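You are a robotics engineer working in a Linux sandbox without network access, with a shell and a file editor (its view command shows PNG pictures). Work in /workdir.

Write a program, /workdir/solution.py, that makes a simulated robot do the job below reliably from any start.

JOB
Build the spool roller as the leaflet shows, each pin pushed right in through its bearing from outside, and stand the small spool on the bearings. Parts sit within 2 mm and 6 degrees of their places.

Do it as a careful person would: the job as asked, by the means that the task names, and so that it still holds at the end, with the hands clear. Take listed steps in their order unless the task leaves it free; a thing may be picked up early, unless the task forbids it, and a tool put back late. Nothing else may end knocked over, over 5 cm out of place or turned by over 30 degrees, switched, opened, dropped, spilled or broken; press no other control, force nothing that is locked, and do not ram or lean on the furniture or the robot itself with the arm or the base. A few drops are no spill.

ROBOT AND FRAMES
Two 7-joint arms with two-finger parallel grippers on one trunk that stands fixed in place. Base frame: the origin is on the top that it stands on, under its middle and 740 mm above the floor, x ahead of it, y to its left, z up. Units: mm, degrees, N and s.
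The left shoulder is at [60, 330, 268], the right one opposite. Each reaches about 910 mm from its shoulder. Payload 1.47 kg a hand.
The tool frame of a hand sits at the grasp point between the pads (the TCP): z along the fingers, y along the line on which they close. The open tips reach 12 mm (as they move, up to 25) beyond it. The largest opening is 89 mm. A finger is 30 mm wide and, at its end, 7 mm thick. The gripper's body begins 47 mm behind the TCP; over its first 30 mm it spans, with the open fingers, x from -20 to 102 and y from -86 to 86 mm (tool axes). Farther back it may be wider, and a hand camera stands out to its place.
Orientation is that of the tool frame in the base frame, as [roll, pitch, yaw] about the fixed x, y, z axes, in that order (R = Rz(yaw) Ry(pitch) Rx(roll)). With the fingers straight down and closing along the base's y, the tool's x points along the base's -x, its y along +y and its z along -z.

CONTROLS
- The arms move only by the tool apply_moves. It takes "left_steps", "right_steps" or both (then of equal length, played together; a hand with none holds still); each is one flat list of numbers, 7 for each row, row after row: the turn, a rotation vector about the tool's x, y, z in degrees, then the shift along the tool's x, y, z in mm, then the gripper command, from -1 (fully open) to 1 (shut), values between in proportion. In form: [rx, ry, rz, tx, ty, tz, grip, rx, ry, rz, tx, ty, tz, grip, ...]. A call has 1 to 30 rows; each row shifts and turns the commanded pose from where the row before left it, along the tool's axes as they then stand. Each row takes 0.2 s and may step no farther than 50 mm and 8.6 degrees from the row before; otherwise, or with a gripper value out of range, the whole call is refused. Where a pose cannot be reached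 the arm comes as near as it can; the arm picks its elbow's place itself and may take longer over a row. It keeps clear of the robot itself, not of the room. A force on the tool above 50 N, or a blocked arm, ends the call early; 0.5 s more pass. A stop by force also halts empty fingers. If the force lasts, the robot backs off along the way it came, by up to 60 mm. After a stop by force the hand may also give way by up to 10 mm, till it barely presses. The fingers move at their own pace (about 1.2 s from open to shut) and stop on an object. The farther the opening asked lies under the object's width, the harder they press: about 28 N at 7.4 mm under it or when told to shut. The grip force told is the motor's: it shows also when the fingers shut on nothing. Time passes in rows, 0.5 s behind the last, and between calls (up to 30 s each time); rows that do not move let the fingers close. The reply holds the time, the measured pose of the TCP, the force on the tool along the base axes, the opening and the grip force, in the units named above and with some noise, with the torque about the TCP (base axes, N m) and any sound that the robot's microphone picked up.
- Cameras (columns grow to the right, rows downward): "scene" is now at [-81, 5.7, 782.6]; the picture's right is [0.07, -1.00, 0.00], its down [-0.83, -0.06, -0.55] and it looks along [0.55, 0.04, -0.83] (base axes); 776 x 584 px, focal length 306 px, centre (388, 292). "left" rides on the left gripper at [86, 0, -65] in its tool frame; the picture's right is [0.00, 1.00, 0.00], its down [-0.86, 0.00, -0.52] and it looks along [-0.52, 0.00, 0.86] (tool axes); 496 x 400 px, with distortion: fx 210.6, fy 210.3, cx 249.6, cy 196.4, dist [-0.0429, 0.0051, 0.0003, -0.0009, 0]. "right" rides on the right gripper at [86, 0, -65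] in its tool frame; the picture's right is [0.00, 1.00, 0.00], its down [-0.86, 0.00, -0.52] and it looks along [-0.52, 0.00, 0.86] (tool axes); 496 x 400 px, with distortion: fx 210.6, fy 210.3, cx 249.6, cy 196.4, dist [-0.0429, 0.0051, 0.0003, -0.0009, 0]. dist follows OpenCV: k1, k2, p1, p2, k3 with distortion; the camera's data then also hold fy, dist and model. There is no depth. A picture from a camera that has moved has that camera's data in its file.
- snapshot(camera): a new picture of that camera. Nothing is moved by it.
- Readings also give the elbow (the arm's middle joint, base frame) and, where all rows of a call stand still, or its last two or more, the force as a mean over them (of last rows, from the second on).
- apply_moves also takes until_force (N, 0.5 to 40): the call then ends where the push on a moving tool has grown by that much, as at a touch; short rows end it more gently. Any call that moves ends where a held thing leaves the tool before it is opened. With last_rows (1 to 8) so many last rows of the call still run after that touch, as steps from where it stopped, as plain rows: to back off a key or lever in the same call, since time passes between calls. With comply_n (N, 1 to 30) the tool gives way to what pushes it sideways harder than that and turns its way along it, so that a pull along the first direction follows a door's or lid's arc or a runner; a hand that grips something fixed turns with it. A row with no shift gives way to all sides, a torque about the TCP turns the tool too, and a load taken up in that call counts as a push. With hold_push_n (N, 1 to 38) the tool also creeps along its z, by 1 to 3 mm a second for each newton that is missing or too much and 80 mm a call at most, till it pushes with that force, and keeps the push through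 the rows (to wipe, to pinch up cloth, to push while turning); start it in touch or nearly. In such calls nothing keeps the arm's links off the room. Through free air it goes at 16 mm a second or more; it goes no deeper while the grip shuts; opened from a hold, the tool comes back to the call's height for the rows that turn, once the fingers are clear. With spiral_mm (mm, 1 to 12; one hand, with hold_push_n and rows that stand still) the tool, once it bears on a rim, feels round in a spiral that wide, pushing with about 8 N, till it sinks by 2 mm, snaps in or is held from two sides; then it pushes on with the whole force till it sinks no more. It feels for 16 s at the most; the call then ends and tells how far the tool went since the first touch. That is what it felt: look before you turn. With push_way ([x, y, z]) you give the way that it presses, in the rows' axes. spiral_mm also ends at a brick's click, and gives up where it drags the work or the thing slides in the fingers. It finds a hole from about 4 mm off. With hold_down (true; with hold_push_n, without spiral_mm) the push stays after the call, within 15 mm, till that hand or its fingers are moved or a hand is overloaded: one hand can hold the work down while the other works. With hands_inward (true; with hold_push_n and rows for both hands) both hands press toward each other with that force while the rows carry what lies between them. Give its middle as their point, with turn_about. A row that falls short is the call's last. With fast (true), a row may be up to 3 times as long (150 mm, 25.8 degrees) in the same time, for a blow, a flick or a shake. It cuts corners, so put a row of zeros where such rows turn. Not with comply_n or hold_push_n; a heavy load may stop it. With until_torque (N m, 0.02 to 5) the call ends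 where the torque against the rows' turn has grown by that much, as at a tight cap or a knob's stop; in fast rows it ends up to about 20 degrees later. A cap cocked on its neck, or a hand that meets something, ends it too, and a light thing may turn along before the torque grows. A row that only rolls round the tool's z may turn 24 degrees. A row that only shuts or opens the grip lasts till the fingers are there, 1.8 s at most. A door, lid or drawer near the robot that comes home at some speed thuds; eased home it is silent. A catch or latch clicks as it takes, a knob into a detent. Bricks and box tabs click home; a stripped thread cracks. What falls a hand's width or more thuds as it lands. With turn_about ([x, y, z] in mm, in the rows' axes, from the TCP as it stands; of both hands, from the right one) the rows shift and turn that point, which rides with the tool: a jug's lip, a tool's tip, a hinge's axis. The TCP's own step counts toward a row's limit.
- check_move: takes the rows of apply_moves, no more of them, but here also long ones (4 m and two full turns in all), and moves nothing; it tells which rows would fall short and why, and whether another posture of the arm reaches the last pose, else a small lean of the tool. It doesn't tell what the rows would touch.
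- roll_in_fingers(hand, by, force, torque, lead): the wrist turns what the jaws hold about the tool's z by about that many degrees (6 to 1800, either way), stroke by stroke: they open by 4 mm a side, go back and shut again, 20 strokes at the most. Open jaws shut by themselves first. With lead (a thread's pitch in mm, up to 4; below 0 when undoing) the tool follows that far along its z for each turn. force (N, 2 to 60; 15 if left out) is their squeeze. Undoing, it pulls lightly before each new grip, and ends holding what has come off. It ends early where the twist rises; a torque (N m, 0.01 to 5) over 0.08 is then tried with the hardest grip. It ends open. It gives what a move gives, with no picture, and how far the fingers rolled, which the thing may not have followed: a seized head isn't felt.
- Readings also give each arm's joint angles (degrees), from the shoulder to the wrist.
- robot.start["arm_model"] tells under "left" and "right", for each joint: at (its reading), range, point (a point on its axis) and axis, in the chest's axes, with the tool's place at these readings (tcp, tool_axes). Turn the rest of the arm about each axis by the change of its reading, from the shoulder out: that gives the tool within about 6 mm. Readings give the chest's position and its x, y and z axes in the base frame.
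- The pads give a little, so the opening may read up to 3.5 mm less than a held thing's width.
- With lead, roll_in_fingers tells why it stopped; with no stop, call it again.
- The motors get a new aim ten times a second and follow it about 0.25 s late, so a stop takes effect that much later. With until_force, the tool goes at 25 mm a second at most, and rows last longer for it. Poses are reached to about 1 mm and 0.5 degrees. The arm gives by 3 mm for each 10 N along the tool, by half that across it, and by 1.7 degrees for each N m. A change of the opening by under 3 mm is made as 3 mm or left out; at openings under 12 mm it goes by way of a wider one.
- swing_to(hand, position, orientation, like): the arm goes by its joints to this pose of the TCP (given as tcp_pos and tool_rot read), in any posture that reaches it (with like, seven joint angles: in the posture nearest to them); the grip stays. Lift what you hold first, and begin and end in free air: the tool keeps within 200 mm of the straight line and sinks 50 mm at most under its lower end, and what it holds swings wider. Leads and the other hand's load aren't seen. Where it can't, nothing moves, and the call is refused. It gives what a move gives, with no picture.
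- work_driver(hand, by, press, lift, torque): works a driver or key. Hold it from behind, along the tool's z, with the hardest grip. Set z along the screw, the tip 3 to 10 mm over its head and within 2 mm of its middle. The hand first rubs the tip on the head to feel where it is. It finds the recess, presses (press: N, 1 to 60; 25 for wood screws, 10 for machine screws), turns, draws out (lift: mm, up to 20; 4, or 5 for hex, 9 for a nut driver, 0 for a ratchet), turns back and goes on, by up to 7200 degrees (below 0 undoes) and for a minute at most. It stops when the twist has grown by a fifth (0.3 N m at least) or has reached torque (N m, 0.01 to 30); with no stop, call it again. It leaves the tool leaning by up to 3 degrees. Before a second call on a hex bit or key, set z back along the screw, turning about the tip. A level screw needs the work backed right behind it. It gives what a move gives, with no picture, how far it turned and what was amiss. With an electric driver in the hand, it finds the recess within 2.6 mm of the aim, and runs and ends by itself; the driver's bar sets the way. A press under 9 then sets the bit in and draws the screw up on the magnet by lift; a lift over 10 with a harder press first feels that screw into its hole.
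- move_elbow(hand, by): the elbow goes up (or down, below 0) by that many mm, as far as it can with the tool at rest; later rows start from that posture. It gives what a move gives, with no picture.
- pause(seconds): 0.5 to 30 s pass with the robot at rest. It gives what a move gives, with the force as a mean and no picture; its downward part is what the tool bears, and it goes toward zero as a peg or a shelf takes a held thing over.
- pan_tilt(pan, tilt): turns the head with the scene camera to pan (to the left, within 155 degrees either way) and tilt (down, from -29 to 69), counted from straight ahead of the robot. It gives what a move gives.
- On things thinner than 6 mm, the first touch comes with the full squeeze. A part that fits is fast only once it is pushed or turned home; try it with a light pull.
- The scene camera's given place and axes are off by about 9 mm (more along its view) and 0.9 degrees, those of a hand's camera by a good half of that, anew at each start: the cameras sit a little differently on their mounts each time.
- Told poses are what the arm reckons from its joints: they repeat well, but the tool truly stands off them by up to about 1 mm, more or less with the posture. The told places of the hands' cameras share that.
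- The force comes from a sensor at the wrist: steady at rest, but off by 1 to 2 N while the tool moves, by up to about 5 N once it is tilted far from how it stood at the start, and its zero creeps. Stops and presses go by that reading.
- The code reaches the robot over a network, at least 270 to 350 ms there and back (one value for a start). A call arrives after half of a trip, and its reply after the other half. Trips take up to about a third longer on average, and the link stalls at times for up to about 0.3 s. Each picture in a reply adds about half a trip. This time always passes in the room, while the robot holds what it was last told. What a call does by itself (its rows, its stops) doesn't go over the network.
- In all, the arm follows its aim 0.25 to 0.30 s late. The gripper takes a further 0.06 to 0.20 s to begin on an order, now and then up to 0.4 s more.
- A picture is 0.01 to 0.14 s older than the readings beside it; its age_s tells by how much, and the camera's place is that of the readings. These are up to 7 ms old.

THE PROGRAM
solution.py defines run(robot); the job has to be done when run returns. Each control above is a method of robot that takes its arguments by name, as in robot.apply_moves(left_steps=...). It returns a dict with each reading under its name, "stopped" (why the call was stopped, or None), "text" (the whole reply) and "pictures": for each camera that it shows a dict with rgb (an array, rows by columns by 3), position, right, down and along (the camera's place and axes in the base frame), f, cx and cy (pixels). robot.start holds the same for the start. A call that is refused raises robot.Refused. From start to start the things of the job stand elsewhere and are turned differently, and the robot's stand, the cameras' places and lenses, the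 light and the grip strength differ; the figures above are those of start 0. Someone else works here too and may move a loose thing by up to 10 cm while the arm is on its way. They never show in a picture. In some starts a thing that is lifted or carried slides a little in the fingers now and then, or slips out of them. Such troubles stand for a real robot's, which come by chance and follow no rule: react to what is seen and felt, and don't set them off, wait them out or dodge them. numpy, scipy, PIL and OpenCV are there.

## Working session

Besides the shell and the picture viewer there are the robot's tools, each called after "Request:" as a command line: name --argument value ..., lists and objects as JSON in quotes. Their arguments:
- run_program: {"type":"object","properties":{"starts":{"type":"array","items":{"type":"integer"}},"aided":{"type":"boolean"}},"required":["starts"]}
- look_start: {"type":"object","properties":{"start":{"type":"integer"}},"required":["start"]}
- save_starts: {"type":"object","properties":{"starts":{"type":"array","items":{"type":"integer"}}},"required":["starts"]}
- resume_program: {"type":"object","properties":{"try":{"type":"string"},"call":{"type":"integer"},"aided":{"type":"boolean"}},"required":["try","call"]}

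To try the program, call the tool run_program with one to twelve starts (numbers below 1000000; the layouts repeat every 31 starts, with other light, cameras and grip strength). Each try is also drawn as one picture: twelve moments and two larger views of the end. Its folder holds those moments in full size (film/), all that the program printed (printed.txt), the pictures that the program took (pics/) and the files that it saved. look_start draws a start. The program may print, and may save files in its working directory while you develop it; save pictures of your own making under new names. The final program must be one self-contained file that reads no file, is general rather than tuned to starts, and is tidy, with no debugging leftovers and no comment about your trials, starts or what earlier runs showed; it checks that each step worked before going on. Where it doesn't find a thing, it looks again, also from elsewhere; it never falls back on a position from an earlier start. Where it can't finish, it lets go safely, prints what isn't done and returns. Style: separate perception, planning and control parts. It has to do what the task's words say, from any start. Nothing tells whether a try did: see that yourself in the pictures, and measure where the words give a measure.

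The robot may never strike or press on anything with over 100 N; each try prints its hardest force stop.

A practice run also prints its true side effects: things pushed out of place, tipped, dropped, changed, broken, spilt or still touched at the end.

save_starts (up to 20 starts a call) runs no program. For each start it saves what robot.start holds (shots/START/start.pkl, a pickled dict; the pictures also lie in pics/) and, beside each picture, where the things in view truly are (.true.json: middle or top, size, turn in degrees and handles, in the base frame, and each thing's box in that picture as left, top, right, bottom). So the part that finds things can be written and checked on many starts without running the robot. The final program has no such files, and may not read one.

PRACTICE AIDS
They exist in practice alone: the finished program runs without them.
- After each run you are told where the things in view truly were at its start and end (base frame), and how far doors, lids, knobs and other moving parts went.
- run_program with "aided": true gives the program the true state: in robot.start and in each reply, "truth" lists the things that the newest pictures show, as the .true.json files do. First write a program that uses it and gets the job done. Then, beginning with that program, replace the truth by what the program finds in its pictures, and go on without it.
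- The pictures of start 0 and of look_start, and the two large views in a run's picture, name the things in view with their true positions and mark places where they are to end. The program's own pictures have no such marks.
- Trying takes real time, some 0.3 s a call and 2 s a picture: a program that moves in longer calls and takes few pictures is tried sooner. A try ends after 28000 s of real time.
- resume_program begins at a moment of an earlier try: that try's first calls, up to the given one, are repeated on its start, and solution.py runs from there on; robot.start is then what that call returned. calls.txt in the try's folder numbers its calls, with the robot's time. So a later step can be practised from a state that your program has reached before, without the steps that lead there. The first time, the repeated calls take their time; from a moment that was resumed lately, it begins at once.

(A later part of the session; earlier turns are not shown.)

```bash
cd /workdir; cat src/d_find.py
```

```text
# ======================================================================================
# Perception: finding the things
# ======================================================================================

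class Overlay:
    """Rates how well a shape's silhouette covers one mask and is surrounded by another."""

    def __init__(self, picture, shape, inside, outside):
        self.picture, self.shape = picture, shape
        self.weights = inside.astype(np.float32) - (outside & ~inside)

    def sums(self, pose):
        """Weight and area of the silhouette, and of a band around it."""
        body = self.picture.silhouette(self.shape, pose).view(np.uint8)
        left, top, width, height = cv2.boundingRect(body)
        band = max(2, round(np.sqrt(width * height) / 18))
        window = np.s_[max(top - band, 0):top + height + band, max(left - band, 0):left + width + band]
        body, weights = body[window], self.weights[window]
        around = cv2.dilate(body, np.ones((2 * band + 1,) * 2, np.uint8)) - body
        known = abs(weights)
        return [float((values * area).sum()) for area in (body, around) for values in (weights, known)]

    def score(self, pose):
        body, _, around, _ = self.sums(pose)
        return body - 1.5 * around

    def match(self, pose):
        """1 where the silhouette is filled and stands out all round, 0 where it doesn't stand out."""
        body, body_area, around, around_area = self.sums(pose)
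        return (body / (body_area + 10) - around / (around_area + 10)) / 2

    def slide(self, pose, step, radius):
        """Slides and turns the shape on the table, in ever finer steps, to where it scores best."""
        best, finest = self.score(pose), step / 12
        for _ in range(60):
            centre, angle = shift(*pose[:3, 3]), np.degrees(step / radius)
            tried = [shift(step * x, step * y) @ pose for x, y in ((1, 0), (-1, 0), (0, 1), (0, -1))]
            tried += [centre @ turn('z', way * angle) @ inv(centre) @ pose for way in (1, -1)]
            scores = [self.score(other) for other in tried]
            if max(scores) > best:
                best, pose = max(scores), tried[int(np.argmax(scores))]
            elif step > finest:
                step /= 2
            else:
                break
        return pose

    def search(self, seeds, step, radius, keep):
        """The best pose that grows out of the likeliest seeds, or None."""
        seeds = sorted(seeds, key=self.match, reverse=True)[:keep]
        return max((self.slide(seed, step, radius) for seed in seeds), key=self.match, default=None)


def spots(picture, mask, z, pitch):
    """Places on a grid over the table, at height z, that show inside a mask."""
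    xs, ys = np.meshgrid(np.arange(0, 900, pitch), np.arange(-700, 700, pitch))
    points = np.c_[xs.ravel(), ys.ravel(), np.full(xs.size, z)]
    pixels = picture.project(points).round().astype(int)
    shown = picture.holds(pixels, 0) & (moved(inv(picture.pose), points)[:, 2] > 20)
    return points[shown][mask[pixels[shown, 1], pixels[shown, 0]], :2]


def blobs(mask, least):
    """The middle pixel of each patch of a mask that is large enough."""
    _, _, stats, middles = cv2.connectedComponentsWithStats(mask.view(np.uint8))
    return middles[1:][stats[1:, cv2.CC_STAT_AREA] >= least]


def table_top(picture):
    """The part of a picture that the table's wood spans."""
    wood = cv2.morphologyEx(picture.colours['wood'].view(np.uint8), cv2.MORPH_OPEN, np.ones((15, 15), np.uint8))
    if not wood.any():
        return wood.view(bool)
    return cv2.fillConvexPoly(wood, cv2.convexHull(cv2.findNonZero(wood)), 1).view(bool)


class Kind:
    """How a large thing on the table is told: its shape and size, its colours, and those around it."""

    def __init__(self, shape, radius, own, around, marker=None, z=0.0, period=180):
        self.shape, self.radius, self.z, self.period = shape, radius, z, period
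        self.own, self.around, self.marker = own, around, marker or own

    def overlay(self, picture, free):
        return Overlay(picture, self.shape, picture.mask(self.own) & free, picture.mask(self.around) & free)

    def search(self, picture, free):
        """Looks all over the free part of a picture; gives a rough pose and how well it matches."""
        overlay, marks = self.overlay(picture, free), picture.mask(self.marker) & free & table_top(picture)
        seeds = [upright(x, y, yaw, self.z) for x, y in spots(picture, marks, 1.5 * self.z + 5, self.radius / 5)
                 for yaw in range(0, self.period, 20)]
        pose = overlay.search(seeds, self.radius / 6, self.radius, 12)
        return pose, (0.0 if pose is None else overlay.match(pose))

    def measure(self, picture, rough, screens=()):
        """The exact pose near a rough one, or None where the picture doesn't bear it out."""
        overlay = self.overlay(picture, picture.free_of(screens))
        rough = upright(*rough[:2, 3], heading(rough), self.z)
        slid = overlay.slide(rough, self.radius / 8, self.radius)
        fits = [fit_pose(picture, self.shape, seed, (5, 5, 1, 0.3, 0.3, 3), (5, 3, 2, 2, 1.5),
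                         picture.screens() + list(screens), self.radius / 50)
                for seed in [rough, slid] + [slid @ shift(x, y) for x, y in circle(0, 0, 3.5, 6)]]
        pose, support = max(fits, key=lambda fit: fit[1])
        LOG(self, support, overlay.match(pose), pose)
        return pose if support > 0.55 and overlay.match(pose) > 0.5 else None

    def locate(self, picture, near, screens=()):
        """The exact pose, looked for near the last one and then all over the picture; or None."""
        pose = None if near is None else self.measure(picture, near, screens)
        if pose is None:
            rough, match = self.search(picture, picture.free_of(screens))
            pose = self.measure(picture, rough, screens) if match > 0.5 else None
        if pose is not None and near is not None and abs(wrap(heading(pose) - heading(near))) > self.period / 2:
            pose = pose @ turn('z', 180)
        return pose


BASE_KIND = Kind(BASE, 75, 'teal', 'wood cream grey')
TRAY_KIND = Kind(TRAY, 150, 'grey orange black', 'wood cream', marker='grey')
SPOOL_KIND = Kind(SPOOL, 60, 'purple black', 'wood cream grey', marker='purple', z=SPOOL_REST_Z)
LEAFLET_KIND = Kind(LEAFLET, 220, 'grey cream black teal purple', 'wood', period=360)


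def camera_mount(picture):
    """Where a hand's camera truly sits, told by its view of the fingers; None if they don't show well."""
    fingers = Sighting(picture, finger_shape(picture.opening), lambda v: inv(twist(v) @ CAMERA_MOUNT),
                       outline_only=True)
    values = fit_edges([fingers], (6, 6, 6, 0.6, 0.6, 0.6), (20, 16, 12, 8, 5, 3, 2, 1.5))
    LOG('mount', fingers.support, values)
    return twist(values) @ CAMERA_MOUNT if fingers.support > 0.75 else None


def table_outline(picture):
    """The table's outline in the base frame, from the wood that shows near the robot."""
    wood = cv2.morphologyEx(picture.colours['wood'].view(np.uint8), cv2.MORPH_OPEN, np.ones((9, 9), np.uint8))
    places = picture.on_level(np.argwhere(wood)[::5, ::-1], 0)[:, :2] if wood.any() else np.zeros((0, 2))
    places = places[norm(places, axis=1) < 1000]
    return cv2.convexHull(places.astype(np.float32))[:, 0] if len(places) > 100 else None


def pins_side_down(picture, tray):
    """The tray's pose, turned so that the pins lie on its -y side."""
    orange = np.argwhere(picture.colours['orange'] & picture.silhouette(TRAY, tray))[:, ::-1]
    side = moved(inv(tray), picture.on_level(orange, PIN_REST_Z))[:, 1].mean() if len(orange) else 0
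    return tray @ turn('z', 180) if side > 0 else tray


def pocketed_bearings(picture, tray):
    """The bearings that stand in the tray's pockets, told by their black seals."""
    light, found = picture.smooth.mean(2), []
    for pocket in POCKETS:
        pose = tray @ pocket
        face = np.sign((inv(pose) @ picture.pose)[1, 3]) * BEARING_WIDTH / 2
        seal = ring(arc(0, 0, 7.8, 15, 165, 11), 1, face)
        shifts = np.array(list(itertools.product(range(-3, 4), range(-3, 4), [0])))
        dark = picture.sample(light, picture.project(moved(pose, seal + shifts[:, None]))).mean(1).min()
        floor = ring(circle(0, 0, 27, 16), 2, TRAY_FLOOR - BEARING_REST_Z)
        share = dark / np.median(picture.sample(light, picture.project(moved(pose, floor[None]))))
        LOG('pocket', share)
        if share < 0.46:
            found.append(pose)
    return found


def measure_pocketed_bearing(picture, rough):
    """A bearing's exact pose across its pocket, seen along the row; or None."""
    fits = [fit_pose(picture, POCKETED_BEARING, rough @ shift(y=y), (1, 2, 0, 0, 0, 1), (3, 2, 1.5), spacing=0.7)
            for y in np.arange(-4.5, 5, 1.5)]
    pose, support = max(fits, key=lambda fit: fit[1])
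    LOG('bearing', support, inv(rough) @ pose)
    return rough @ shift(y=(inv(rough) @ pose)[1, 3]) if support > 0.5 else None


def loose_pins(picture, bench):
    """The pins that lie about in a picture."""
    free = picture.free_of(bench.screens())
    orange = picture.colours['orange'] & free
    overlay, found = Overlay(picture, PIN, orange, ~orange & free), []
    for pixel in blobs(orange, 20):
        z = bench.floor_at(picture.on_level(pixel, PIN_REST_Z)[0]) + HEAD_WIDTH / 2
        place = picture.on_level(pixel, z)
        if bench.inside_table(place)[0] > -30:
            pose = overlay.search([upright(*place[0, :2], yaw, z) for yaw in range(0, 360, 20)], 2, 19, 4)
            LOG('pin', overlay.match(pose), pose)
            if overlay.match(pose) > 0.55:
                found.append(pose)
    return found


def measure_pin(picture, rough, bench):
    """The exact pose of the pin that lies near a rough one; or None."""
    near = [pin for pin in loose_pins(picture, bench) if apart(pin, rough) < 15]
    if not near:
        return None
    pose, support = fit_pose(picture, PIN, near[0], (2, 2, 0, 0, 0, 3), (3, 2, 1.5), spacing=0.7)
    LOG('pin fit', support, pose)
    return pose if support > 0.5 else None


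def measure_held_pin(picture, held):
    """The pin's pose in the tool frame; or None."""
    pose, support = fit_pose(picture, PIN, picture.tool @ held, (2, 0.3, 2, 0, 5, 1), (5, 3, 2, 1.5),
                             [(gripper_screen(picture.opening, 0.3), picture.tool)], 0.7)
    LOG('held pin', support, inv(picture.tool @ held) @ pose)
    return inv(picture.tool) @ pose if support > 0.5 else None


def has_bearing(picture, base, fork):
    """Whether a steel rim shows in a fork's slot."""
    rim = np.vstack([ring(arc(0, 0, BEARING_RADIUS, 60, 120, 9), 1, y) for y in (-1.5, 0, 1.5)])
    pixels = picture.project(moved(base @ bearing_seat(fork), rim[None]))
    share = picture.sample(picture.mask('teal black').astype(np.float32), pixels).mean()
    LOG('teal in slot', fork, share)
    return share < 0.5


def pin_standout(picture, base, fork):
    """How far a fork's pin has still to go, or None where there is no pin."""
    seat, orange = base @ pin_seat(fork), picture.colours['orange'].astype(np.float32)
    along = np.arange(0, 45, 0.25)
    lines = np.array([[(-x, y, HEAD_WIDTH / 2) for x in along] for y in (-2, 0, 2)])
    shown = picture.sample(orange, picture.project(moved(seat, lines))).mean(0) > 0.5
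    if shown.sum() < 4 * 8:
        return None
    rough = seat @ shift(HEAD_LENGTH - along[shown].max())
    pose, support = fit_pose(picture, PIN, rough, (1, 0.3, 0.3, 8, 1, 1), (2, 1.5, 1.5),
                             picture.screens() + [(BASE, base)], 0.7)
    LOG('standout', fork, along[shown].max() - HEAD_LENGTH, support, inv(seat) @ pose)
    return float(-(inv(seat) @ (pose if support > 0.5 else rough))[0, 3])


class Bench:
    """What is known of the things on the table; a pose is None until the thing has been seen."""

    KINDS = {'leaflet': LEAFLET_KIND, 'base': BASE_KIND, 'spool': SPOOL_KIND, 'tray': TRAY_KIND}

    def __init__(self):
        self.leaflet = self.base = self.spool = self.spool_tray = self.tray = self.outline = None
        self.bearings = set()    # the forks that have their bearing
        self.pins = {}           # for each fork with a pin, how far that has still to go

    def missing(self):
        return [name for name in self.KINDS if getattr(self, name) is None]

    def survey(self, picture, names):
        """Looks for the named things in a picture of the scene camera."""
        free = picture.free_of()
        for name, kind in self.KINDS.items():
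            if name in names:
                pose, match = kind.search(picture, free)
                LOG(name, match, pose)
                if match > 0.5:
                    setattr(self, name, pins_side_down(picture, pose) if name == 'tray' else pose)
            if getattr(self, name) is not None:
                free &= ~picture.silhouette(kind.shape, getattr(self, name))
        if self.spool is not None and self.spool_tray is None:
            self.spool_tray = shift(z=-self.spool[2, 3]) @ self.spool
        if self.outline is None:
            self.outline = table_outline(picture)

    def correct(self, error):
        """Takes out the shift by which the scene camera is off."""
        for name in ('leaflet', 'spool', 'spool_tray', 'tray'):
            setattr(self, name, shift(*error) @ getattr(self, name))
        if self.outline is not None:
            self.outline = self.outline + np.float32(error)

    def see_base(self, picture):
        """Measures the base in a hand's picture; tells how far it is from where it was thought, or None."""
        base = BASE_KIND.locate(picture, self.base, [(LEAFLET, self.leaflet), (SPOOL, self.spool)])
        if base is None:
            return None
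        surprise, self.base = apart(base, self.base) + abs(wrap(heading(base) - heading(self.base))), base
        return surprise

    def see_forks(self, picture):
        """Reads the forks' state off a picture from above, with the base's +y side taken to the left."""
        if abs(heading(self.base)) > 90:
            self.base = self.base @ turn('z', 180)
        self.bearings = {fork for fork in FORKS if has_bearing(picture, self.base, fork)}
        standouts = {fork: pin_standout(picture, self.base, fork) for fork in FORKS}
        self.pins = {fork: standout for fork, standout in standouts.items() if standout is not None}

    def screens(self):
        """The large things and the fitted pins, as (shape, pose) pairs."""
        pins = [(PIN_HALO, self.base @ pin_seat(fork) @ shift(-standout)) for fork, standout in self.pins.items()]
        return pins + [(LEAFLET, self.leaflet), (SPOOL, self.spool)]

    def floor_at(self, place):
        """The height of what a small part at this place lies on."""
        inside = (abs(moved(inv(self.tray), place)[:2]) < (126, 96)).all()
        return TRAY_FLOOR if inside else 0.0

    def inside_table(self, places):
        """How far places lie inside the table's edge."""
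        if self.outline is None:
            return np.full(len(places), 1000.0)
        return np.array([cv2.pointPolygonTest(self.outline, (float(x), float(y)), True) for x, y in places[:, :2]])
```

```bash
cd /workdir; cat src/e_plan.py
```

```text
# ======================================================================================
# Planning: postures and routes
# ======================================================================================

ELBOWS = np.array([0, 45, -45, 90, -90, 150, -150])
AMPLE_ROOM, LEAST_ROOM = 30.0, 6.0


class Block:
    """An obstacle: a box, or a drum about its y axis."""

    def __init__(self, pose, half, drum=False):
        self.inverse, self.half, self.drum = inv(pose), np.array(half, float), drum

    def distance(self, points):
        x, y, z = np.moveaxis(abs(moved(self.inverse, points)), -1, 0)
        local = np.stack([np.hypot(x, z), y, 0 * z] if self.drum else [x, y, z], -1)
        return norm(np.maximum(local - self.half, 0), axis=-1)


class Balls:
    """An obstacle made of balls: the other arm."""

    def __init__(self, centres, radii):
        self.centres, self.radii = centres, radii

    def distance(self, points):
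        return (norm(points[..., None, :] - self.centres, axis=-1) - self.radii).min(-1)


def column(x, y, radius, height):
    return Block(shift(x, y) @ turn('x', 90), (radius, height, 0), drum=True)


def is_spool(load):
    return load is not None and load[0] is SPOOL


def hand_balls(opening, load=None):
    """Balls (x, y, z, radius) that wrap a hand and its load, in its tool frame."""
    fingers = [(0, side * (opening / 2 + out), z, radius) for side in (-1, 1)
               for out, z, radius in ((3, 8, 17), (10, -20, 21))]
    links = [(0, side * (opening / 4 + 40), -55, 25) for side in (-1, 1)]
    body = [(0, -18, -85, 38), (0, 18, -85, 38), (0, 0, -120, 45), (0, 0, -160, 45), (0, 0, -205, 48),
            (0, 0, -247, 52)]
    camera = [(80, 0, -70, 32), (50, 0, -105, 32)]
    held = [] if load is None else [(*load[1][:3, 3], SPOOL_RADIUS + 3 if is_spool(load) else SHAFT_LENGTH)]
    return np.array(fingers + links + body + camera + held, float)


class Chain:
    """An arm's kinematics; all methods work on many postures at once."""

    def __init__(self, start, side):
        model = start['arm_model'][side]
        chest = frame(start['chest position'], np.array(start['chest axes']).T)
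        self.outward = 1 if side == 'left' else -1
        self.zero, self.limits = np.array(model['at']), np.array(model['range'])
        self.points, self.axes = moved(chest, model['point']), unit(np.array(model['axis']) @ chest[:3, :3].T)
        self.tool = chest @ frame(model['tcp'], Rotation.from_matrix(np.array(model['tool_axes']).T).as_matrix())
        self.pedestal = column(*self.points[0, :2], 63, self.points[0, 2] + 30)

    def forward(self, joints):
        """The tool's poses, and each joint's point and axis."""
        angles, link, points, axes = np.radians(joints - self.zero), np.eye(4)[None], [], []
        for point, axis, angle in zip(self.points, self.axes, angles.T[:, :, None, None]):
            cross, step = np.cross(np.eye(3), axis), np.tile(np.eye(4), (len(joints), 1, 1))
            step[:, :3, :3] += np.sin(angle) * cross + (1 - np.cos(angle)) * (cross @ cross)
            step[:, :3, 3] = point - step[:, :3, :3] @ point
            link = link @ step
            points.append(link[:, :3, :3] @ point + link[:, :3, 3])
            axes.append(link[:, :3, :3] @ axis)
        return link @ self.tool, np.stack(points, 1), np.stack(axes, 1)

    def solve(self, goals, joints, elbows=None):
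        """Postures for the goals near the given ones, nan for none; elbows sets how far out the elbow stands."""
        joints, lever = np.array(joints, float), 200.0
        outward = unit(np.cross((0, 0, self.outward), goals[:, :3, 3] - self.points[0]))
        for _ in range(18):
            tool, points, axes = self.forward(joints)
            spin = np.cross(tool[:, :3, :3], goals[:, :3, :3], axis=1).sum(2) / 2
            error = np.c_[goals[:, :3, 3] - tool[:, :3, 3], lever * spin]
            slopes = np.dstack([np.cross(axes, tool[:, None, :3, 3] - points), lever * axes])
            if elbows is not None:
                sideways = (np.cross(axes, points[:, 3:4] - points) * outward[:, None]).sum(2) * (np.arange(7) < 3)
                error = np.c_[error, elbows - ((points[:, 3] - points[:, 0]) * outward).sum(1)]
                slopes = np.dstack([slopes, sideways])
            step = np.linalg.solve(slopes @ slopes.swapaxes(1, 2) + 50 * np.eye(7), slopes @ error[..., None])[..., 0]
            joints += np.degrees(step * np.minimum(1, 0.35 / (abs(step).max(1, keepdims=True) + 1e-9)))
        return np.where(norm(error[:, :6], axis=1, keepdims=True) < 1, joints, np.nan)

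    def postures(self, goals, elbows):
        """Elbow-up postures for the goals."""
        way = goals[:, :3, 3] - self.points[0]
        azimuth = np.degrees(np.arctan2(way[:, 1], way[:, 0]))
        roll = np.degrees(np.arctan2(goals[:, 1, 0], goals[:, 0, 0])) - azimuth
        seeds, swivels = np.tile([0.0, 0, 0, 120, 0, 60, 0], (len(goals), 1)), 50 * np.tanh(elbows / 60)
        seeds[:, 0], seeds[:, 1] = -self.outward * azimuth - swivels, 10 + abs(elbows) / 5
        seeds[:, 2], seeds[:, 6] = swivels, self.outward * roll
        return wrap(self.solve(goals, seeds, elbows) - self.limits.mean(1)) + self.limits.mean(1)

    def balls(self, joints, hand):
        """Centres and radii of the balls that wrap the arm; those of the hand come first."""
        tool, points, axes = self.forward(joints)
        shoulder, elbow, wrist = points[:, 0], points[:, 3], points[:, 5]
        upward, inward = unit(points[:, 2] - shoulder), -self.outward * axes[:, 1]
        upper = ((0, 85, 65), (50, 85, 62), (100, 70, 60), (150, 35, 58), (200, 0, 55))
        limb = [(shoulder + along * upward + aside * inward, radius) for along, aside, radius in upper]
        limb += [(elbow + share * (wrist - elbow), 70 - 15 * share) for share in np.linspace(0, 1, 5)]
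        centres = hand[:, :3] @ tool[:, :3, :3].swapaxes(1, 2) + tool[:, None, :3, 3]
        return (np.concatenate([centres, np.stack([centre for centre, _ in limb], 1)], 1),
                np.r_[hand[:, 3], [radius for _, radius in limb]])

    def room(self, joints, hand, blocks):
        """How far postures keep from obstacles, the arm's own pedestal and the joints' limits."""
        centres, radii = self.balls(joints, hand)
        gaps = [(block.distance(centres) - radii).min(1) for block in blocks]
        gaps.append((self.pedestal.distance(centres) - radii)[:, :len(hand)].min(1))
        gaps.append(2.5 * np.minimum(joints - self.limits[:, 0], self.limits[:, 1] - joints).min(1))
        return np.nan_to_num(np.min(gaps, 0), nan=-1000)

    def rate(self, paths, hand, blocks):
        """For each path of tool poses and each place of the elbow: the merit, and the postures along it."""
        goals, elbows = np.repeat(paths, len(ELBOWS), 0).swapaxes(0, 1), np.tile(ELBOWS, len(paths))
        postures = [self.postures(goals[0], elbows)]
        for goal in goals[1:]:
            postures.append(self.solve(goal, postures[-1]))
        room = np.min([self.room(joints, hand, blocks) for joints in postures], 0)
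        merits = np.minimum(room, AMPLE_ROOM) - abs(elbows) / 30 - np.nan_to_num(postures[0][:, 2] / 45) ** 2
        return merits.reshape(len(paths), -1), np.stack(postures, 1).reshape(len(paths), len(ELBOWS), -1, 7)

    def routes(self, start, end, hand, blocks):
        """Ways from one posture to another: straight up, over by the joints, straight down.

        Gives (lift at the start, lift at the end, joints above the end), the best first."""
        lifts = np.array([0, 40, 90, 150, 220, 300])
        above = [self.solve(np.array([shift(z=lift) @ self.forward(joints[None])[0][0] for lift in lifts]),
                            np.tile(joints, (len(lifts), 1))) for joints in (start, end)]
        ways = []
        for up, down in itertools.product(range(len(lifts)), repeat=2):
            room = self.room(np.linspace(above[0][up], above[1][down], 24), hand, blocks).min()
            ways.append((min(room, AMPLE_ROOM) - (lifts[up] + lifts[down]) / 60, room, up, down))
        return [(lifts[up], lifts[down], above[1][down]) for _, room, up, down in sorted(ways, reverse=True)
                if room > 0]


# ======================================================================================
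# Planning: where the hands and the base go
# ======================================================================================

# The tool's pose in the frame of the thing that it grips.
BASE_GRIP = shift(z=42) @ FINGERS_DOWN
BEARING_GRIP = shift(z=26.5) @ FINGERS_DOWN
PIN_GRIP = upright(-17, 0, 180, 19.4) @ FINGERS_DOWN
SPOOL_GRIP = shift(z=47) @ FINGERS_DOWN
# The edge of the shut finger tips that does the pressing, in the tool frame.
PRESS_EDGE = shift(-FINGER_HALF_WIDTH, 0, 24.7)
PRESS_LEAN, BACKING_LEAN = 15, 22
# At its work pose the base has its y side +1 toward the left arm and -1 toward the right one.
OWN_SIDE = {'left': 1, 'right': -1}
BASE_SWEEP = 84.0
MAST = column(-10, 0, 40, 800)


def both_ways(tool):
    return [tool, tool @ turn('z', 180)]


def view_pose(target, yaw, height):
    """A tool pose from which the hand's camera has a place on the table well in view."""
    return upright(*target[:2], yaw, height) @ shift(-30) @ FINGERS_DOWN


def press_pose(base, fork, distance, lean):
    """Shut fingers on a fork's axle line, that far outside its face, with the hand leaning outward."""
    edge = base @ pin_seat(fork) @ shift(-distance)
    return edge @ turn('z', 180) @ turn('y', lean) @ FINGERS_DOWN @ inv(PRESS_EDGE)


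class Planner:
    """Chooses postures and places that keep clear of what is on the bench."""

    def __init__(self, start, bench):
        self.chains, self.bench = {side: Chain(start, side) for side in OWN_SIDE}, bench

    def obstacles(self, spool=True):
        """The tall things; the spool is left out for the hand that takes it."""
        bench, blocks = self.bench, [MAST]
        if bench.leaflet is not None:
            blocks.append(Block(bench.leaflet @ shift(0, -20.4, 132) @ turn('x', 60.8), (210, 151, 3)))
        if bench.spool is not None and spool:
            blocks.append(Block(bench.spool, (SPOOL_RADIUS, SPOOL_WIDTH / 2, 0), drum=True))
        return blocks

    def rate(self, side, paths, opening, load=None, among=None):
        """Merits and postures for each path and each place of the elbow."""
        blocks = self.obstacles(not is_spool(load)) if among is None else among
        return self.chains[side].rate(paths, hand_balls(opening, load), blocks)

    def best_side(self, paths, opening, sides=('right', 'left')):
        """The arm that suits any of these paths best, the first one preferred, and its merit."""
        merits = [self.rate(side, paths, opening)[0].max() for side in sides]
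        best = int(np.argmax(merits - 12 * np.arange(len(sides))))
        return sides[best], merits[best]

    def body(self, side, postures, opening, load):
        """An arm in all these postures, as an obstacle."""
        centres, radii = self.chains[side].balls(postures, hand_balls(opening, load))
        return Balls(centres.reshape(-1, 3), np.tile(radii, len(postures)))

    def room(self, side, joints, opening, load, block):
        return self.chains[side].room(joints[None], hand_balls(opening, load), [block])[0]

    def routes(self, side, start, end, opening, load, other_arm):
        """Ways over the low things and round the tall ones and the other arm."""
        blocks = self.obstacles(not is_spool(load)) + [Block(np.eye(4), (2000, 2000, TAB_TOP)), other_arm]
        return self.chains[side].routes(start, end, hand_balls(opening, load), blocks)

    def pick_pin(self, pins, needed):
        """The arm and the pin that go best together; arms whose side needs a pin come first."""
        paths = [[shift(z=height) @ pin @ PIN_GRIP for height in (65, 0)] for pin in pins]
        merits = {side: self.rate(side, paths, 30)[0].max(1) for side in OWN_SIDE}
        choices = [(min(merits[side][k], 15) + 10 * (side in needed) + 2 * (side == 'right')
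                    - np.clip(merits[other][k], 0, 15) / 10, side, k)
                   for side, other in itertools.permutations(OWN_SIDE) for k in range(len(pins))]
        _, side, best = max(choices)
        return side, pins[best]

    def free_floor(self, places):
        """How far places on the table lie from the trays, the leaflet's foot and the table's edge."""
        bench = self.bench
        flats = ((bench.leaflet, (210, 97, 200)), (bench.tray, (130, 100, 200)), (bench.spool_tray, (100, 80, 200)))
        gaps = [Block(pose, half).distance(places) for pose, half in flats if pose is not None]
        return np.min(gaps + [bench.inside_table(places)], 0)

    def rate_work_poses(self, bases):
        """How much room both hands have to set and press the pins, and the base to be turned round."""
        merits = [self.free_floor(np.array(bases)[:, :3, 3]) - BASE_SWEEP + 10]
        for side, y in OWN_SIDE.items():
            for x in (-1, 1):
                paths = [[base @ pin_seat((x, y)) @ shift(-32) @ PIN_GRIP, press_pose(base, (x, y), 28, PRESS_LEAN)]
                         for base in bases]
                merits.append(self.rate(side, paths, 15)[0].max(1))
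        return np.min(merits, 0)

    def work_pose(self, base):
        """The nearest good place to build the roller, with the pins' axes running from arm to arm."""
        steps = [(x, y) for x, y in itertools.product(range(-60, 61, 30), range(-75, 76, 25)) if np.hypot(x, y) < 80]
        poses = [upright(base[0, 3] + x, base[1, 3] + y, yaw) for x, y in steps for yaw in range(-45, 46, 15)]
        merits = self.rate_work_poses(poses)
        costs = np.array([apart(pose, base) / 12 + abs(heading(pose)) / 10 for pose in poses])
        best = int(np.argmax(merits - costs))
        return poses[best], merits[best]

    def park_poses(self, side, shunned=()):
        """Places high up where a hand leaves the base and the scene camera's view free, and what to keep from."""
        places = [(x, OWN_SIDE[side] * y, z) for z in (340, 420) for y in (380, 300, 460) for x in (440, 540)]
        poses, blocks = [upright(x, y, 0, z) @ FINGERS_DOWN for x, y, z in places], [*self.obstacles(), *shunned]
        if self.bench.base is not None:
            blocks.append(column(*self.bench.base[:2, 3], 150, 480))
        merits = self.rate(side, [[pose] for pose in poses], FULL_OPENING, among=blocks)[0].max(1)
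        return [pose for pose, merit in zip(poses, merits) if merit > merits.max() - 8], blocks
```

```bash
cd /workdir; cat src/f_control.py
```

```text
# ======================================================================================
# Control
# ======================================================================================

class Setback(Exception):
    """A step went wrong in a way that another try may mend."""


class Refusal(Setback):
    """The robot turned a call down; nothing moved."""


class Stuck(Exception):
    """The job can't be finished."""


class Link:
    """The robot's controls, and its latest readings."""

    def __init__(self, robot):
        self.robot, self.reply = robot, robot.start

    def call(self, control, **arguments):
        """Works a control; gives why it was stopped, or None."""
        try:
            self.reply = getattr(self.robot, control)(**arguments)
        except self.robot.Refused as refusal:
            raise Refusal(f'{control} was refused: {refusal}') from None
        return self.reply['stopped']

    def snapshot(self, camera):
        self.call('pause', seconds=0.5)
        return self.robot.snapshot(camera=camera)['pictures'][camera]


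class Arm:
    """One arm with its gripper and camera; it moves to poses given in the base frame."""

    def __init__(self, link, side):
        self.link, self.side = link, side
        self.aim, self.grip = self.pose, self.grip_for(self.opening)
        self.mount = None
        self.load = None      # the held thing's shape, and its pose in the tool frame
        self.taken_at = None  # the tool's pose where it last took a thing

    def reading(self, name):
        return np.array(self.link.reply[f'{self.side}_{name}'], float)

    @property
    def pose(self):
        turned = Rotation.from_euler('xyz', self.reading('tool_rot'), degrees=True)
        return frame(self.reading('tcp_pos'), turned.as_matrix())

    @property
    def joints(self):
        return self.reading('joint angles')

    @property
    def opening(self):
        return float(self.reading('opening'))

    @staticmethod
    def grip_for(opening):
        return float(np.interp(opening, (0, 14.8, 21.9, 44.9, 66.8, 88.7), (1, 0.66, 0.5, 0, -0.5, -1)))

    def rows(self, goal, count):
        """The flat list of rows that leads straight from the aim to a pose."""
        way, swing = goal[:3, 3] - self.aim[:3, 3], rotation_vector(inv(self.aim) @ goal)
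        stations = [shift(*way * share) @ self.aim @ twist(np.r_[0, 0, 0, swing * share])
                    for share in np.linspace(0, 1, count + 1)]
        return [float(value) for a, b in zip(stations, stations[1:])
                for value in (*swing / count, *(inv(a) @ b)[:3, 3], self.grip)]

    def move(self, goal, step=30.0, until_force=None):
        """Goes straight to a pose, a step each row; tells whether it got there without a touch."""
        start, way = self.aim, goal[:3, 3] - self.aim[:3, 3]
        count = int(np.clip(np.ceil(max(norm(way) / step, norm(rotation_vector(inv(start) @ goal)) / 7)), 1, 30))
        options = {} if until_force is None else {'until_force': until_force}
        stopped = self.link.call('apply_moves', **{f'{self.side}_steps': self.rows(goal, count)}, **options)
        self.aim = goal
        if stopped and until_force and 'on the row' in stopped:
            self.aim = shift(*way * ((self.pose - goal)[:3, 3] @ way) / max(way @ way, 1e-9)) @ goal
        elif stopped or apart(self.pose, goal) > 5 + (until_force or 0):
            self.aim = self.pose
            raise Setback(f'the {self.side} hand did not get there: {stopped or "out of reach"}')
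        return not stopped

    def steer(self, goal, **options):
        """A move that makes up for how far the tool now stands off its aim."""
        return self.move(goal @ inv(self.pose) @ self.aim, **options)

    def lift(self, height, **options):
        return self.move(shift(z=height) @ self.aim, **options)

    def swing(self, goal, joints):
        """Goes by the joints to a pose, in the posture nearest to the given one."""
        angles = Rotation.from_matrix(goal[:3, :3]).as_euler('xyz', degrees=True)
        stopped = self.link.call('swing_to', hand=self.side, position=goal[:3, 3].tolist(),
                                 orientation=angles.tolist(), like=joints.tolist())
        self.aim = goal
        if stopped or apart(self.pose, goal) > 5:
            self.aim = self.pose
            raise Setback(f'the {self.side} arm did not swing through: {stopped or "out of reach"}')

    def set_opening(self, opening):
        if abs(self.grip_for(opening) - self.grip) > 1e-3:
            self.grip = self.grip_for(opening)
            self.link.call('apply_moves', **{f'{self.side}_steps': self.rows(self.aim, 1)})

    def look(self):
        """A picture from the hand's camera; the first that shows the fingers well also fixes its mount."""
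        data = self.link.snapshot(self.side)
        if self.mount is None and self.load is None:
            self.mount = camera_mount(Picture(data, self.pose, self.opening, CAMERA_MOUNT))
        return Picture(data, self.pose, self.opening, CAMERA_MOUNT if self.mount is None else self.mount, self.load)


def move_together(goals, count):
    """Moves both arms at once and lets them settle so that the forces read true; tells whether they got there."""
    steps = {}
    for arm, goal in goals.items():
        steps[f'{arm.side}_steps'] = arm.rows(goal, count) + 2 * ([0.0] * 6 + [arm.grip])
        arm.aim = goal
    stopped = arm.link.call('apply_moves', **steps)
    if stopped:
        for arm in goals:
            arm.aim = arm.pose
    return not stopped


class Pilot:
    """Takes the arms through free air, in the postures and by the routes that the planner finds."""

    def __init__(self, link, planner):
        self.planner = planner
        self.arms = {side: Arm(link, side) for side in OWN_SIDE}
        self.parked = set()

    def other(self, arm):
        return self.arms['left' if arm.side == 'right' else 'right']

    def travel(self, arm, goal, joints):
        """Goes to a pose in a given posture; tells whether there was a way."""
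        other = self.other(arm)
        routes = self.planner.routes(arm.side, arm.joints, joints, arm.opening, arm.load,
                                     self.planner.body(other.side, other.joints[None], other.opening, other.load))
        LOG('route', arm.side, goal, joints, np.array(routes[0][:2]) if routes else None)
        for up, down, above in routes[:1]:
            self.parked.discard(arm)
            if up:
                arm.lift(up)
            try:
                arm.swing(shift(z=down) @ goal, above)
            except Refusal:
                return False
            if down:
                arm.move(goal)
        return bool(routes)

    def go(self, arm, paths, opening, among=None):
        """Goes to the start of the path that suits the arm best, the earlier ones preferred; gives its index."""
        merits, postures = self.planner.rate(arm.side, paths, opening, arm.load, among)
        costs = abs(postures[:, :, 0] - arm.joints)[..., :3].max(2) / 60 + np.arange(len(paths))[:, None]
        for index in np.argsort(np.nan_to_num(costs) - merits, axis=None)[:5]:
            path, elbow = np.unravel_index(index, merits.shape)
            if merits[path, elbow] > -3:
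                self.make_way(self.other(arm), self.planner.body(arm.side, postures[path, elbow], opening, arm.load))
                if self.travel(arm, paths[path][0], postures[path, elbow, 0]):
                    return int(path)
        raise Setback(f'the {arm.side} arm finds no way to where it is needed')

    def make_way(self, arm, body):
        """Parks a parked arm anew where the other one would come too near it."""
        if arm in self.parked and self.planner.room(arm.side, arm.joints, arm.opening, arm.load, body) < 20:
            self.parked.discard(arm)
            self.park(arm, [body])

    def park(self, arm, shunned=()):
        if arm not in self.parked:
            poses, blocks = self.planner.park_poses(arm.side, shunned)
            self.go(arm, [[pose] for pose in poses], FULL_OPENING, blocks)
            self.parked.add(arm)

    def alone(self, arm):
        """Gets the other arm out of this one's way."""
        self.park(self.other(arm))
        return arm
```

```bash
cd /workdir; cat src/g_job.py
```

```text
# ======================================================================================
# The job
# ======================================================================================

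PIN_HOME = 1.2          # a pin that stands out less than this is right in
FORCE_LIMIT = 50.0      # the force at which the robot stops itself
MOST_SETBACKS = 6


class Job:
    """Looks at the roller, does the first step that is still open, and looks again."""

    def __init__(self, robot):
        self.link, self.bench = Link(robot), Bench()
        self.planner = Planner(robot.start, self.bench)
        self.pilot = Pilot(self.link, self.planner)
        self.arms = self.pilot.arms
        self.surveyed = self.corrected = self.built = self.done = False

    def run(self):
        self.bench.survey(Picture(self.link.reply['pictures']['scene']), ['leaflet'])
        setbacks = 0
        while not self.done:
            try:
                self.next_step()
            except Setback as setback:
                print(f'Setback: {setback}.')
                setbacks += 1
                if setbacks > MOST_SETBACKS:
                    raise Stuck('too much went wrong') from None
                self.recover()
        for arm in self.arms.values():
            self.pilot.park(arm)

    def next_step(self):
        bench = self.bench
        if not self.surveyed:
            self.survey(list(bench.KINDS))
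        if self.built:
            return self.stand_spool()
        self.inspect()
        empty = [fork for fork in FORKS if fork not in bench.bearings]
        proud = [fork for fork, standout in bench.pins.items() if standout > PIN_HOME]
        if not empty and not proud and len(bench.pins) == len(FORKS):
            self.built = True
        elif self.set_base():
            pass
        elif empty:
            self.fit_bearing(empty[0])
        elif proud:
            self.press_again(proud[0])
        else:
            self.fit_next_pin()

    def recover(self):
        """Brings low hands up out of the work."""
        for arm in self.arms.values():
            if arm.load is not None and arm.opening < 3:
                arm.load = None
            if arm.pose[2, 3] < 90:
                arm.lift(90 - arm.pose[2, 3], step=10)

    # Looking --------------------------------------------------------------------------

    def survey(self, names):
        """Finds the named things with the scene camera, the arms out of its view."""
        for arm in self.arms.values():
            self.pilot.park(arm)
        for name in names:
            setattr(self.bench, name, None)
        for pan, tilt in (0, 55), (20, 50), (-20, 50), (0, 40):
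            self.link.call('pan_tilt', pan=pan, tilt=tilt)
            self.bench.survey(Picture(self.link.snapshot('scene')), self.bench.missing())
            if not self.bench.missing():
                self.surveyed = True
                return
        raise Stuck(f'the {" and the ".join(self.bench.missing())} could not be found')

    def inspect(self):
        """Looks down on the base, and reads off which parts are in."""
        bench = self.bench
        arm = self.pilot.alone(self.holder() or self.arms['right'])
        for _ in range(4):
            thought = bench.base
            self.pilot.go(arm, [[view_pose(thought[:2, 3], heading(thought) + way, 115)] for way in (0, 180)],
                          arm.opening)
            picture = arm.look()
            surprise = bench.see_base(picture)
            if surprise is None:
                self.survey(['base'])
                continue
            if not self.corrected and apart(bench.base, thought) < 35:
                bench.correct((bench.base - thought)[:2, 3])
            self.corrected = True
            if surprise < 20:
                return bench.see_forks(picture)
        raise Setback('the base is not seen well')

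    def check_base(self, arm, allowance):
        """Measures the base from where the hand is; gives the picture."""
        picture = arm.look()
        surprise = self.bench.see_base(picture)
        if surprise is None or surprise > allowance:
            raise Setback('the base is not where it was')
        return picture

    def view_tray(self):
        """A picture of the whole tray from the pins' side."""
        arm, bench = self.pilot.alone(self.arms['right']), self.bench
        for _ in range(3):
            thought = bench.tray
            self.pilot.go(arm, [[thought @ upright(0, -10, -90, 200) @ FINGERS_DOWN]], arm.opening)
            picture = arm.look()
            tray = TRAY_KIND.locate(picture, thought, [(LEAFLET, bench.leaflet)])
            if tray is None:
                self.survey(['tray'])
                continue
            bench.tray = upright(*tray[:2, 3], heading(tray))
            if apart(tray, thought) < 30:
                return picture
        raise Setback('the tray is not seen well')

    # Gripping -------------------------------------------------------------------------

    def holder(self):
        return next((arm for arm in self.arms.values() if arm.load is not None), None)

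    @staticmethod
    def grasp(arm, tool, width, name):
        """Comes down on a thing with open fingers and shuts them on it."""
        wide = arm.opening
        if not arm.steer(tool, step=5, until_force=4):
            if apart(arm.pose, tool) > 3:
                raise Setback(f'the fingers met something on their way to the {name}')
            arm.lift(1.5)
        arm.set_opening(0)
        if not width - 3 < arm.opening < width + 1.5:
            found = arm.opening
            arm.set_opening(wide)
            raise Setback(f'the fingers shut to {found:.0f} mm on the {name}')
        arm.taken_at = arm.pose

    def put_down(self, arm):
        """Puts the held thing back where it was taken."""
        above = shift(z=60) @ arm.taken_at
        self.pilot.go(self.pilot.alone(arm), [[above, arm.taken_at]], arm.opening)
        arm.move(shift(z=20) @ arm.taken_at, step=8, until_force=3)
        arm.steer(shift(z=0.5) @ arm.taken_at, step=2.5, until_force=3)
        arm.set_opening(arm.opening + 12)
        arm.load = None
        arm.move(above, step=15)

    # The base -------------------------------------------------------------------------

    def set_base(self):
        """Moves the base to where both hands can work on it, unless it is there; tells whether it did."""
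        base = self.bench.base
        merit = self.planner.rate_work_poses([base])[0] if abs(heading(base)) < 50 else -np.inf
        if merit > AMPLE_ROOM / 2:
            return False
        goal, best = self.planner.work_pose(base)
        LOG('work pose', merit, best, goal)
        if merit > best - 8:
            return False
        self.move_base(goal, [wrap(heading(goal) - heading(base), 180)])
        return True

    def move_base(self, goal, twists):
        """Takes the base by its tabs, carries it to the goal's place and turns it there by one of the angles."""
        bench, ways = self.bench, list(itertools.product(twists, both_ways(BASE_GRIP)))

        def path(angle, grip):
            there = upright(*goal[:2, 3], heading(bench.base), bench.base[2, 3] + 2)
            return ([shift(z=55) @ bench.base @ grip, bench.base @ grip]
                    + [there @ turn('z', angle * share) @ grip for share in np.linspace(0, 1, 5)])

        paths = [path(*way) for way in ways]
        arm = self.pilot.alone(self.arms[self.planner.best_side(paths, 82)[0]])
        if arm.load is not None:
            self.put_down(arm)
        angle, grip = ways[self.pilot.go(arm, paths, 82)]
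        arm.set_opening(82)
        self.check_base(arm, 10)
        above, tool, *stations = path(angle, grip)
        arm.move(above)
        self.grasp(arm, tool, 62, 'base')
        try:
            arm.lift(2)
            for station in stations[::2]:
                if not arm.move(station, step=10, until_force=8):
                    raise Setback('the base met something')
            arm.lift(-2)
        finally:
            bench.base = arm.pose @ inv(grip)
            arm.set_opening(82)
        arm.lift(55)

    # The bearings ---------------------------------------------------------------------

    def fetch_bearing(self):
        """Takes a bearing from the tray; gives the arm that holds it."""
        bearings = pocketed_bearings(self.view_tray(), self.bench.tray)
        if not bearings:
            raise Setback('no bearing is found')
        grips = both_ways(BEARING_GRIP)
        paths = [[shift(z=height) @ bearings[0] @ grip for height in (50, 0)] for grip in grips]
        arm = self.pilot.alone(self.arms[self.planner.best_side(paths, 22)[0]])
        grip = grips[self.pilot.go(arm, paths, 22)]
        if arm.mount is None:
            arm.look()
        arm.set_opening(22)
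        arm.move(shift(z=22) @ bearings[0] @ grip, step=10, until_force=5)
        bearing = measure_pocketed_bearing(arm.look(), bearings[0])
        if bearing is None:
            raise Setback('the bearing is not where it was')
        self.grasp(arm, bearing @ grip, BEARING_WIDTH, 'bearing')
        arm.load = BEARING, inv(BEARING_GRIP)
        arm.lift(55, step=12)
        return arm

    def fit_bearing(self, fork):
        """Lowers a bearing into a fork's slot, and lets it drop onto its seat."""
        arm, bench = self.holder() or self.fetch_bearing(), self.bench
        entry = CHEEK_TOP + BEARING_RADIUS - AXLE_Z

        def over(height, aside=0.0):
            return bench.base @ bearing_seat(fork) @ shift(0, aside, height) @ grip

        grips = both_ways(BEARING_GRIP)[::-fork[0]]
        paths = [[shift(z=height) @ bench.base @ bearing_seat(fork) @ grip for height in (50, 5)] for grip in grips]
        grip = grips[self.pilot.go(arm, paths, arm.opening)]
        self.check_base(arm, 10)
        for aside in 0, 0.5, -0.5, 1, -1:
            arm.steer(over(entry + 9), step=10, until_force=4)
            self.check_base(arm, 6)
            arm.steer(over(entry + 5, aside), step=2, until_force=4)
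            arm.steer(over(entry + 1.5, aside), step=2, until_force=4)
            arm.steer(over(3, aside), step=2.5, until_force=3)
            LOG('bearing in', aside, inv(over(0)) @ arm.pose)
            if arm.pose[2, 3] < over(entry - 6)[2, 3]:
                break
        else:
            raise Setback('the bearing does not go into its slot')
        arm.move(shift(z=arm.pose[2, 3] - arm.aim[2, 3] + 1) @ arm.aim)
        arm.set_opening(13)
        arm.load = None
        arm.lift(40)

    # The pins -------------------------------------------------------------------------

    def fit_next_pin(self):
        """Has a hand fit a pin on its own side of the base, or turns the base round where none can."""
        bench, arm = self.bench, self.holder()
        vacant = {side: [fork for fork in FORKS if fork[1] == OWN_SIDE[side] and fork not in bench.pins]
                  for side in ('right', 'left')}
        if arm is None:
            pins = loose_pins(self.view_tray(), bench)
            if not pins:
                raise Setback('no pin is found')
            side, pin = self.planner.pick_pin(pins, [side for side in vacant if vacant[side]])
            if vacant[side]:
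                arm = self.pilot.alone(self.arms[side])
                self.fetch_pin(arm, pin)
        if arm is None or not vacant[arm.side]:
            return self.move_base(bench.base, (180, -180))
        self.fit_pin(arm, vacant[arm.side][0])

    def fetch_pin(self, arm, pin):
        self.pilot.go(arm, [[shift(z=height) @ pin @ PIN_GRIP for height in (65, 0)]], 30)
        if arm.mount is None:
            arm.look()
        arm.set_opening(30)
        arm.move(shift(z=24) @ pin @ PIN_GRIP, step=10, until_force=5)
        pin = measure_pin(arm.look(), pin, self.bench)
        if pin is None:
            raise Setback('the pin is not where it was')
        self.grasp(arm, pin @ PIN_GRIP, HEAD_WIDTH, 'pin')
        arm.load = PIN, inv(arm.pose) @ pin
        arm.lift(70, step=12)

    def fit_pin(self, arm, fork):
        """Starts the held pin in its hole, takes the fingers behind its head and presses it home."""
        ready = self.bench.base @ pin_seat(fork) @ shift(-32) @ PIN_GRIP
        self.pilot.go(arm, [[shift(z=50) @ ready, ready]], 30)
        self.check_base(arm, 10)
        with self.backed(arm, fork) as standout:
            self.start_pin(arm, fork, standout)
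            arm.set_opening(26)
            arm.load = None
            arm.move(arm.aim @ shift(19), step=8)
            arm.set_opening(0)
            self.press_pin(arm, fork, standout, 13, 25)

    def press_again(self, fork):
        arm = self.pilot.alone(self.arms['left' if fork[1] == OWN_SIDE['left'] else 'right'])
        to_go = self.bench.pins[fork]
        ready = press_pose(self.bench.base, fork, HEAD_LENGTH + to_go + 6, PRESS_LEAN)
        self.pilot.go(arm, [[shift(z=50) @ ready, ready]], arm.opening)
        arm.set_opening(0)
        self.check_base(arm, 10)
        with self.backed(arm, fork) as standout:
            if not arm.move(ready, step=8, until_force=4):
                raise Setback('the fingers met something behind the pin')
            self.press_pin(arm, fork, standout, to_go, 44)

    @contextmanager
    def backed(self, arm, fork):
        """Has the other hand back the base in line with a fork's pin; both hands draw back afterwards.

        Yields a function that tells, from both hands' poses, how far a point stands out of the fork."""
        bench, helper, opposite = self.bench, self.pilot.other(arm), (fork[0], -fork[1])
        head = HEAD_LENGTH + max(bench.pins[opposite], 0) if opposite in bench.pins else 0
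        ready, against = (press_pose(bench.base, opposite, head + gap, BACKING_LEAN) for gap in (6, -0.5))
        outward = bench.base[:3, 1] * fork[1]
        self.pilot.go(helper, [[shift(z=50) @ ready, ready]], helper.opening)
        helper.set_opening(0)
        if not helper.move(ready, step=8, until_force=4):
            raise Setback('the backing fingers met something')
        helper.steer(against, step=2)
        try:
            yield lambda point: (point - helper.pose @ PRESS_EDGE)[:3, 3] @ outward - 2 * FORK_FACE_Y - head
        finally:
            back = {arm: 30 if arm.load is not None and arm.pose[2, 3] < 70 else 7, helper: -7}
            move_together({hand: shift(*outward * way) @ hand.pose for hand, way in back.items()}, 8)
            move_together({hand: shift(z=55) @ hand.aim for hand in back}, 4)

    def start_pin(self, arm, fork, standout):
        """Feeds the pin through the outer cheek until it meets the tight fit in the bearing."""
        def at(to_go, aside=0.0, up=0.0):
            return self.bench.base @ pin_seat(fork) @ shift(-to_go, aside, up + 0.2) @ inv(arm.load[1])

        if not arm.move(at(32), step=8, until_force=4):
            raise Setback('the pin met something beside the base')
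        for aside, up in (0, 0), (0, 1.5), (0, -1.5), (1.5, 0), (-1.5, 0):
            picture = self.check_base(arm, 8)
            held = measure_held_pin(picture, arm.load[1])
            arm.steer(at(28.5, aside, up), step=2)
            arm.steer(at(25.5, aside, up), step=2)
            arm.steer(at(4, aside, up), step=2.5, until_force=5)
            LOG('pin in', aside, up, standout(arm.pose @ arm.load[1]), inv(at(0)) @ arm.pose,
                self.bench.base[:3, :3].T @ arm.reading('ft_force'))
            if standout(arm.pose @ arm.load[1]) < 14:
                arm.move(shift(*(arm.pose - arm.aim)[:3, 3]) @ arm.aim @ shift(2))
                return
            arm.move(at(32), step=5)
        raise Setback('the pin does not go into its hole')

    def press_pin(self, arm, fork, standout, to_go, least_force):
        """Both hands close in along the pin, each kept on its line, until it is home or the robot stops them."""
        base, helper, before = self.bench.base, self.pilot.other(arm), np.inf
        arm.move(press_pose(base, fork, HEAD_LENGTH + to_go + 4, PRESS_LEAN), step=5, until_force=6)
        for _ in range(40):
            force = max(norm(hand.reading('ft_force')) for hand in (arm, helper))
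            left_over = standout(arm.pose @ PRESS_EDGE) - HEAD_LENGTH
            LOG('press', force, left_over, *[(inv(base) @ hand.pose @ PRESS_EDGE)[:3, 3].round(1) for hand in (arm, helper)], *[(base[:3, :3].T @ hand.reading('ft_force')).round() for hand in (arm, helper)])
            if left_over < -6:
                raise Setback('the fingers are not on the pin')
            if force > least_force and before - 0.4 < left_over < -1:
                return
            before, stride, goals = left_over, np.clip(0.2 * (FORCE_LIMIT - force) - 0.3, 0.8, 3), {}
            for hand, side in (arm, fork[1]), (helper, -fork[1]):
                x, _, z = (inv(base) @ hand.pose @ PRESS_EDGE)[:3, 3]
                rise = 0.7 * (AXLE_Z - z) + 0.15 * hand.reading('ft_force')[2]
                goals[hand] = shift(*base[:3, :3] @ (0.5 * (fork[0] * FORK_X - x), -side * stride, rise)) @ hand.aim
            if not move_together(goals, 1):
                return

    # The spool ------------------------------------------------------------------------

    def fetch_spool(self):
        """Takes the spool by its flanges; gives the arm that holds it."""
        bench, grips = self.bench, both_ways(SPOOL_GRIP)
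        among = self.planner.obstacles(spool=False)
        arm = self.pilot.alone(self.arms['left'])
        for _ in range(4):
            thought = bench.spool
            paths = [[shift(z=height) @ thought @ grip for height in (100, 0)] for grip in grips]
            grip = grips[self.pilot.go(arm, paths, FULL_OPENING, among=among)]
            arm.set_opening(FULL_OPENING)
            spool = SPOOL_KIND.locate(arm.look(), thought, [(LEAFLET, bench.leaflet)])
            if spool is None:
                self.survey(['spool'])
                continue
            bench.spool = spool
            if apart(spool, thought) < 8 and abs(wrap(heading(spool) - heading(thought))) < 8:
                break
        else:
            raise Setback('the spool is not seen well')
        arm.move(shift(z=60) @ spool @ grip)
        self.grasp(arm, spool @ grip, SPOOL_WIDTH, 'spool')
        arm.load = SPOOL, inv(arm.pose) @ spool
        arm.lift(80, step=10)
        return arm

    def stand_spool(self):
        """Lowers the spool between the tabs onto the bearings, and checks how it stands."""
        arm, bench = self.holder() or self.fetch_spool(), self.bench
        seat = shift(z=SPOOL_SEATED_Z)
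        ways = [(aside, seat @ turn('z', angle)) for aside in (100, -100) for angle in (0, 180)]
        paths = [[bench.base @ shift(0, y, z) @ place @ SPOOL_GRIP for y, z in ((aside, 45), (0, 45), (0, 0))]
                 for aside, place in ways]
        aside, place = ways[self.pilot.go(arm, paths, arm.opening)]
        picture = self.check_base(arm, 25)
        held, support = fit_pose(picture, SPOOL, picture.tool @ arm.load[1], (3, 0.5, 3, 1, 0, 1), (8, 5, 3, 2, 1.5),
                                 picture.screens()[:1], 1.5)
        LOG('held spool', support, inv(picture.tool @ arm.load[1]) @ held)
        grip = shift(*-(inv(picture.tool) @ held)[:3, 3] * (1, -1, -1)) @ FINGERS_DOWN
        arm.move(bench.base @ shift(z=45) @ place @ grip, step=15)
        arm.steer(bench.base @ shift(z=22) @ place @ grip, step=5, until_force=3)
        arm.steer(bench.base @ shift(z=-5) @ place @ grip, step=2.5, until_force=3)
        LOG('spool down', inv(bench.base @ place @ grip) @ arm.pose, arm.reading('ft_force'))
        if (inv(bench.base @ place @ grip) @ arm.pose)[2, 3] < -4:
            raise Setback('the spool does not come down onto the bearings')
        arm.set_opening(70)
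        arm.load, bench.spool = None, bench.base @ place
        arm.lift(80, step=15)
        arm.move(bench.base @ shift(0, 0.7 * aside, 80) @ place @ grip)
        picture = arm.look()
        spool, support = fit_pose(picture, SPOOL, bench.spool, (3, 3, 3, 3, 0, 3), (8, 5, 3, 2, 1.5), spacing=1.5)
        bench.spool = spool
        LOG('spool', bench.see_base(picture), support, inv(bench.base @ place) @ spool)
        self.done = True


def run(robot):
    try:
        Job(robot).run()
    except Stuck as stuck:
        print(f'Not done: {stuck}.')
```

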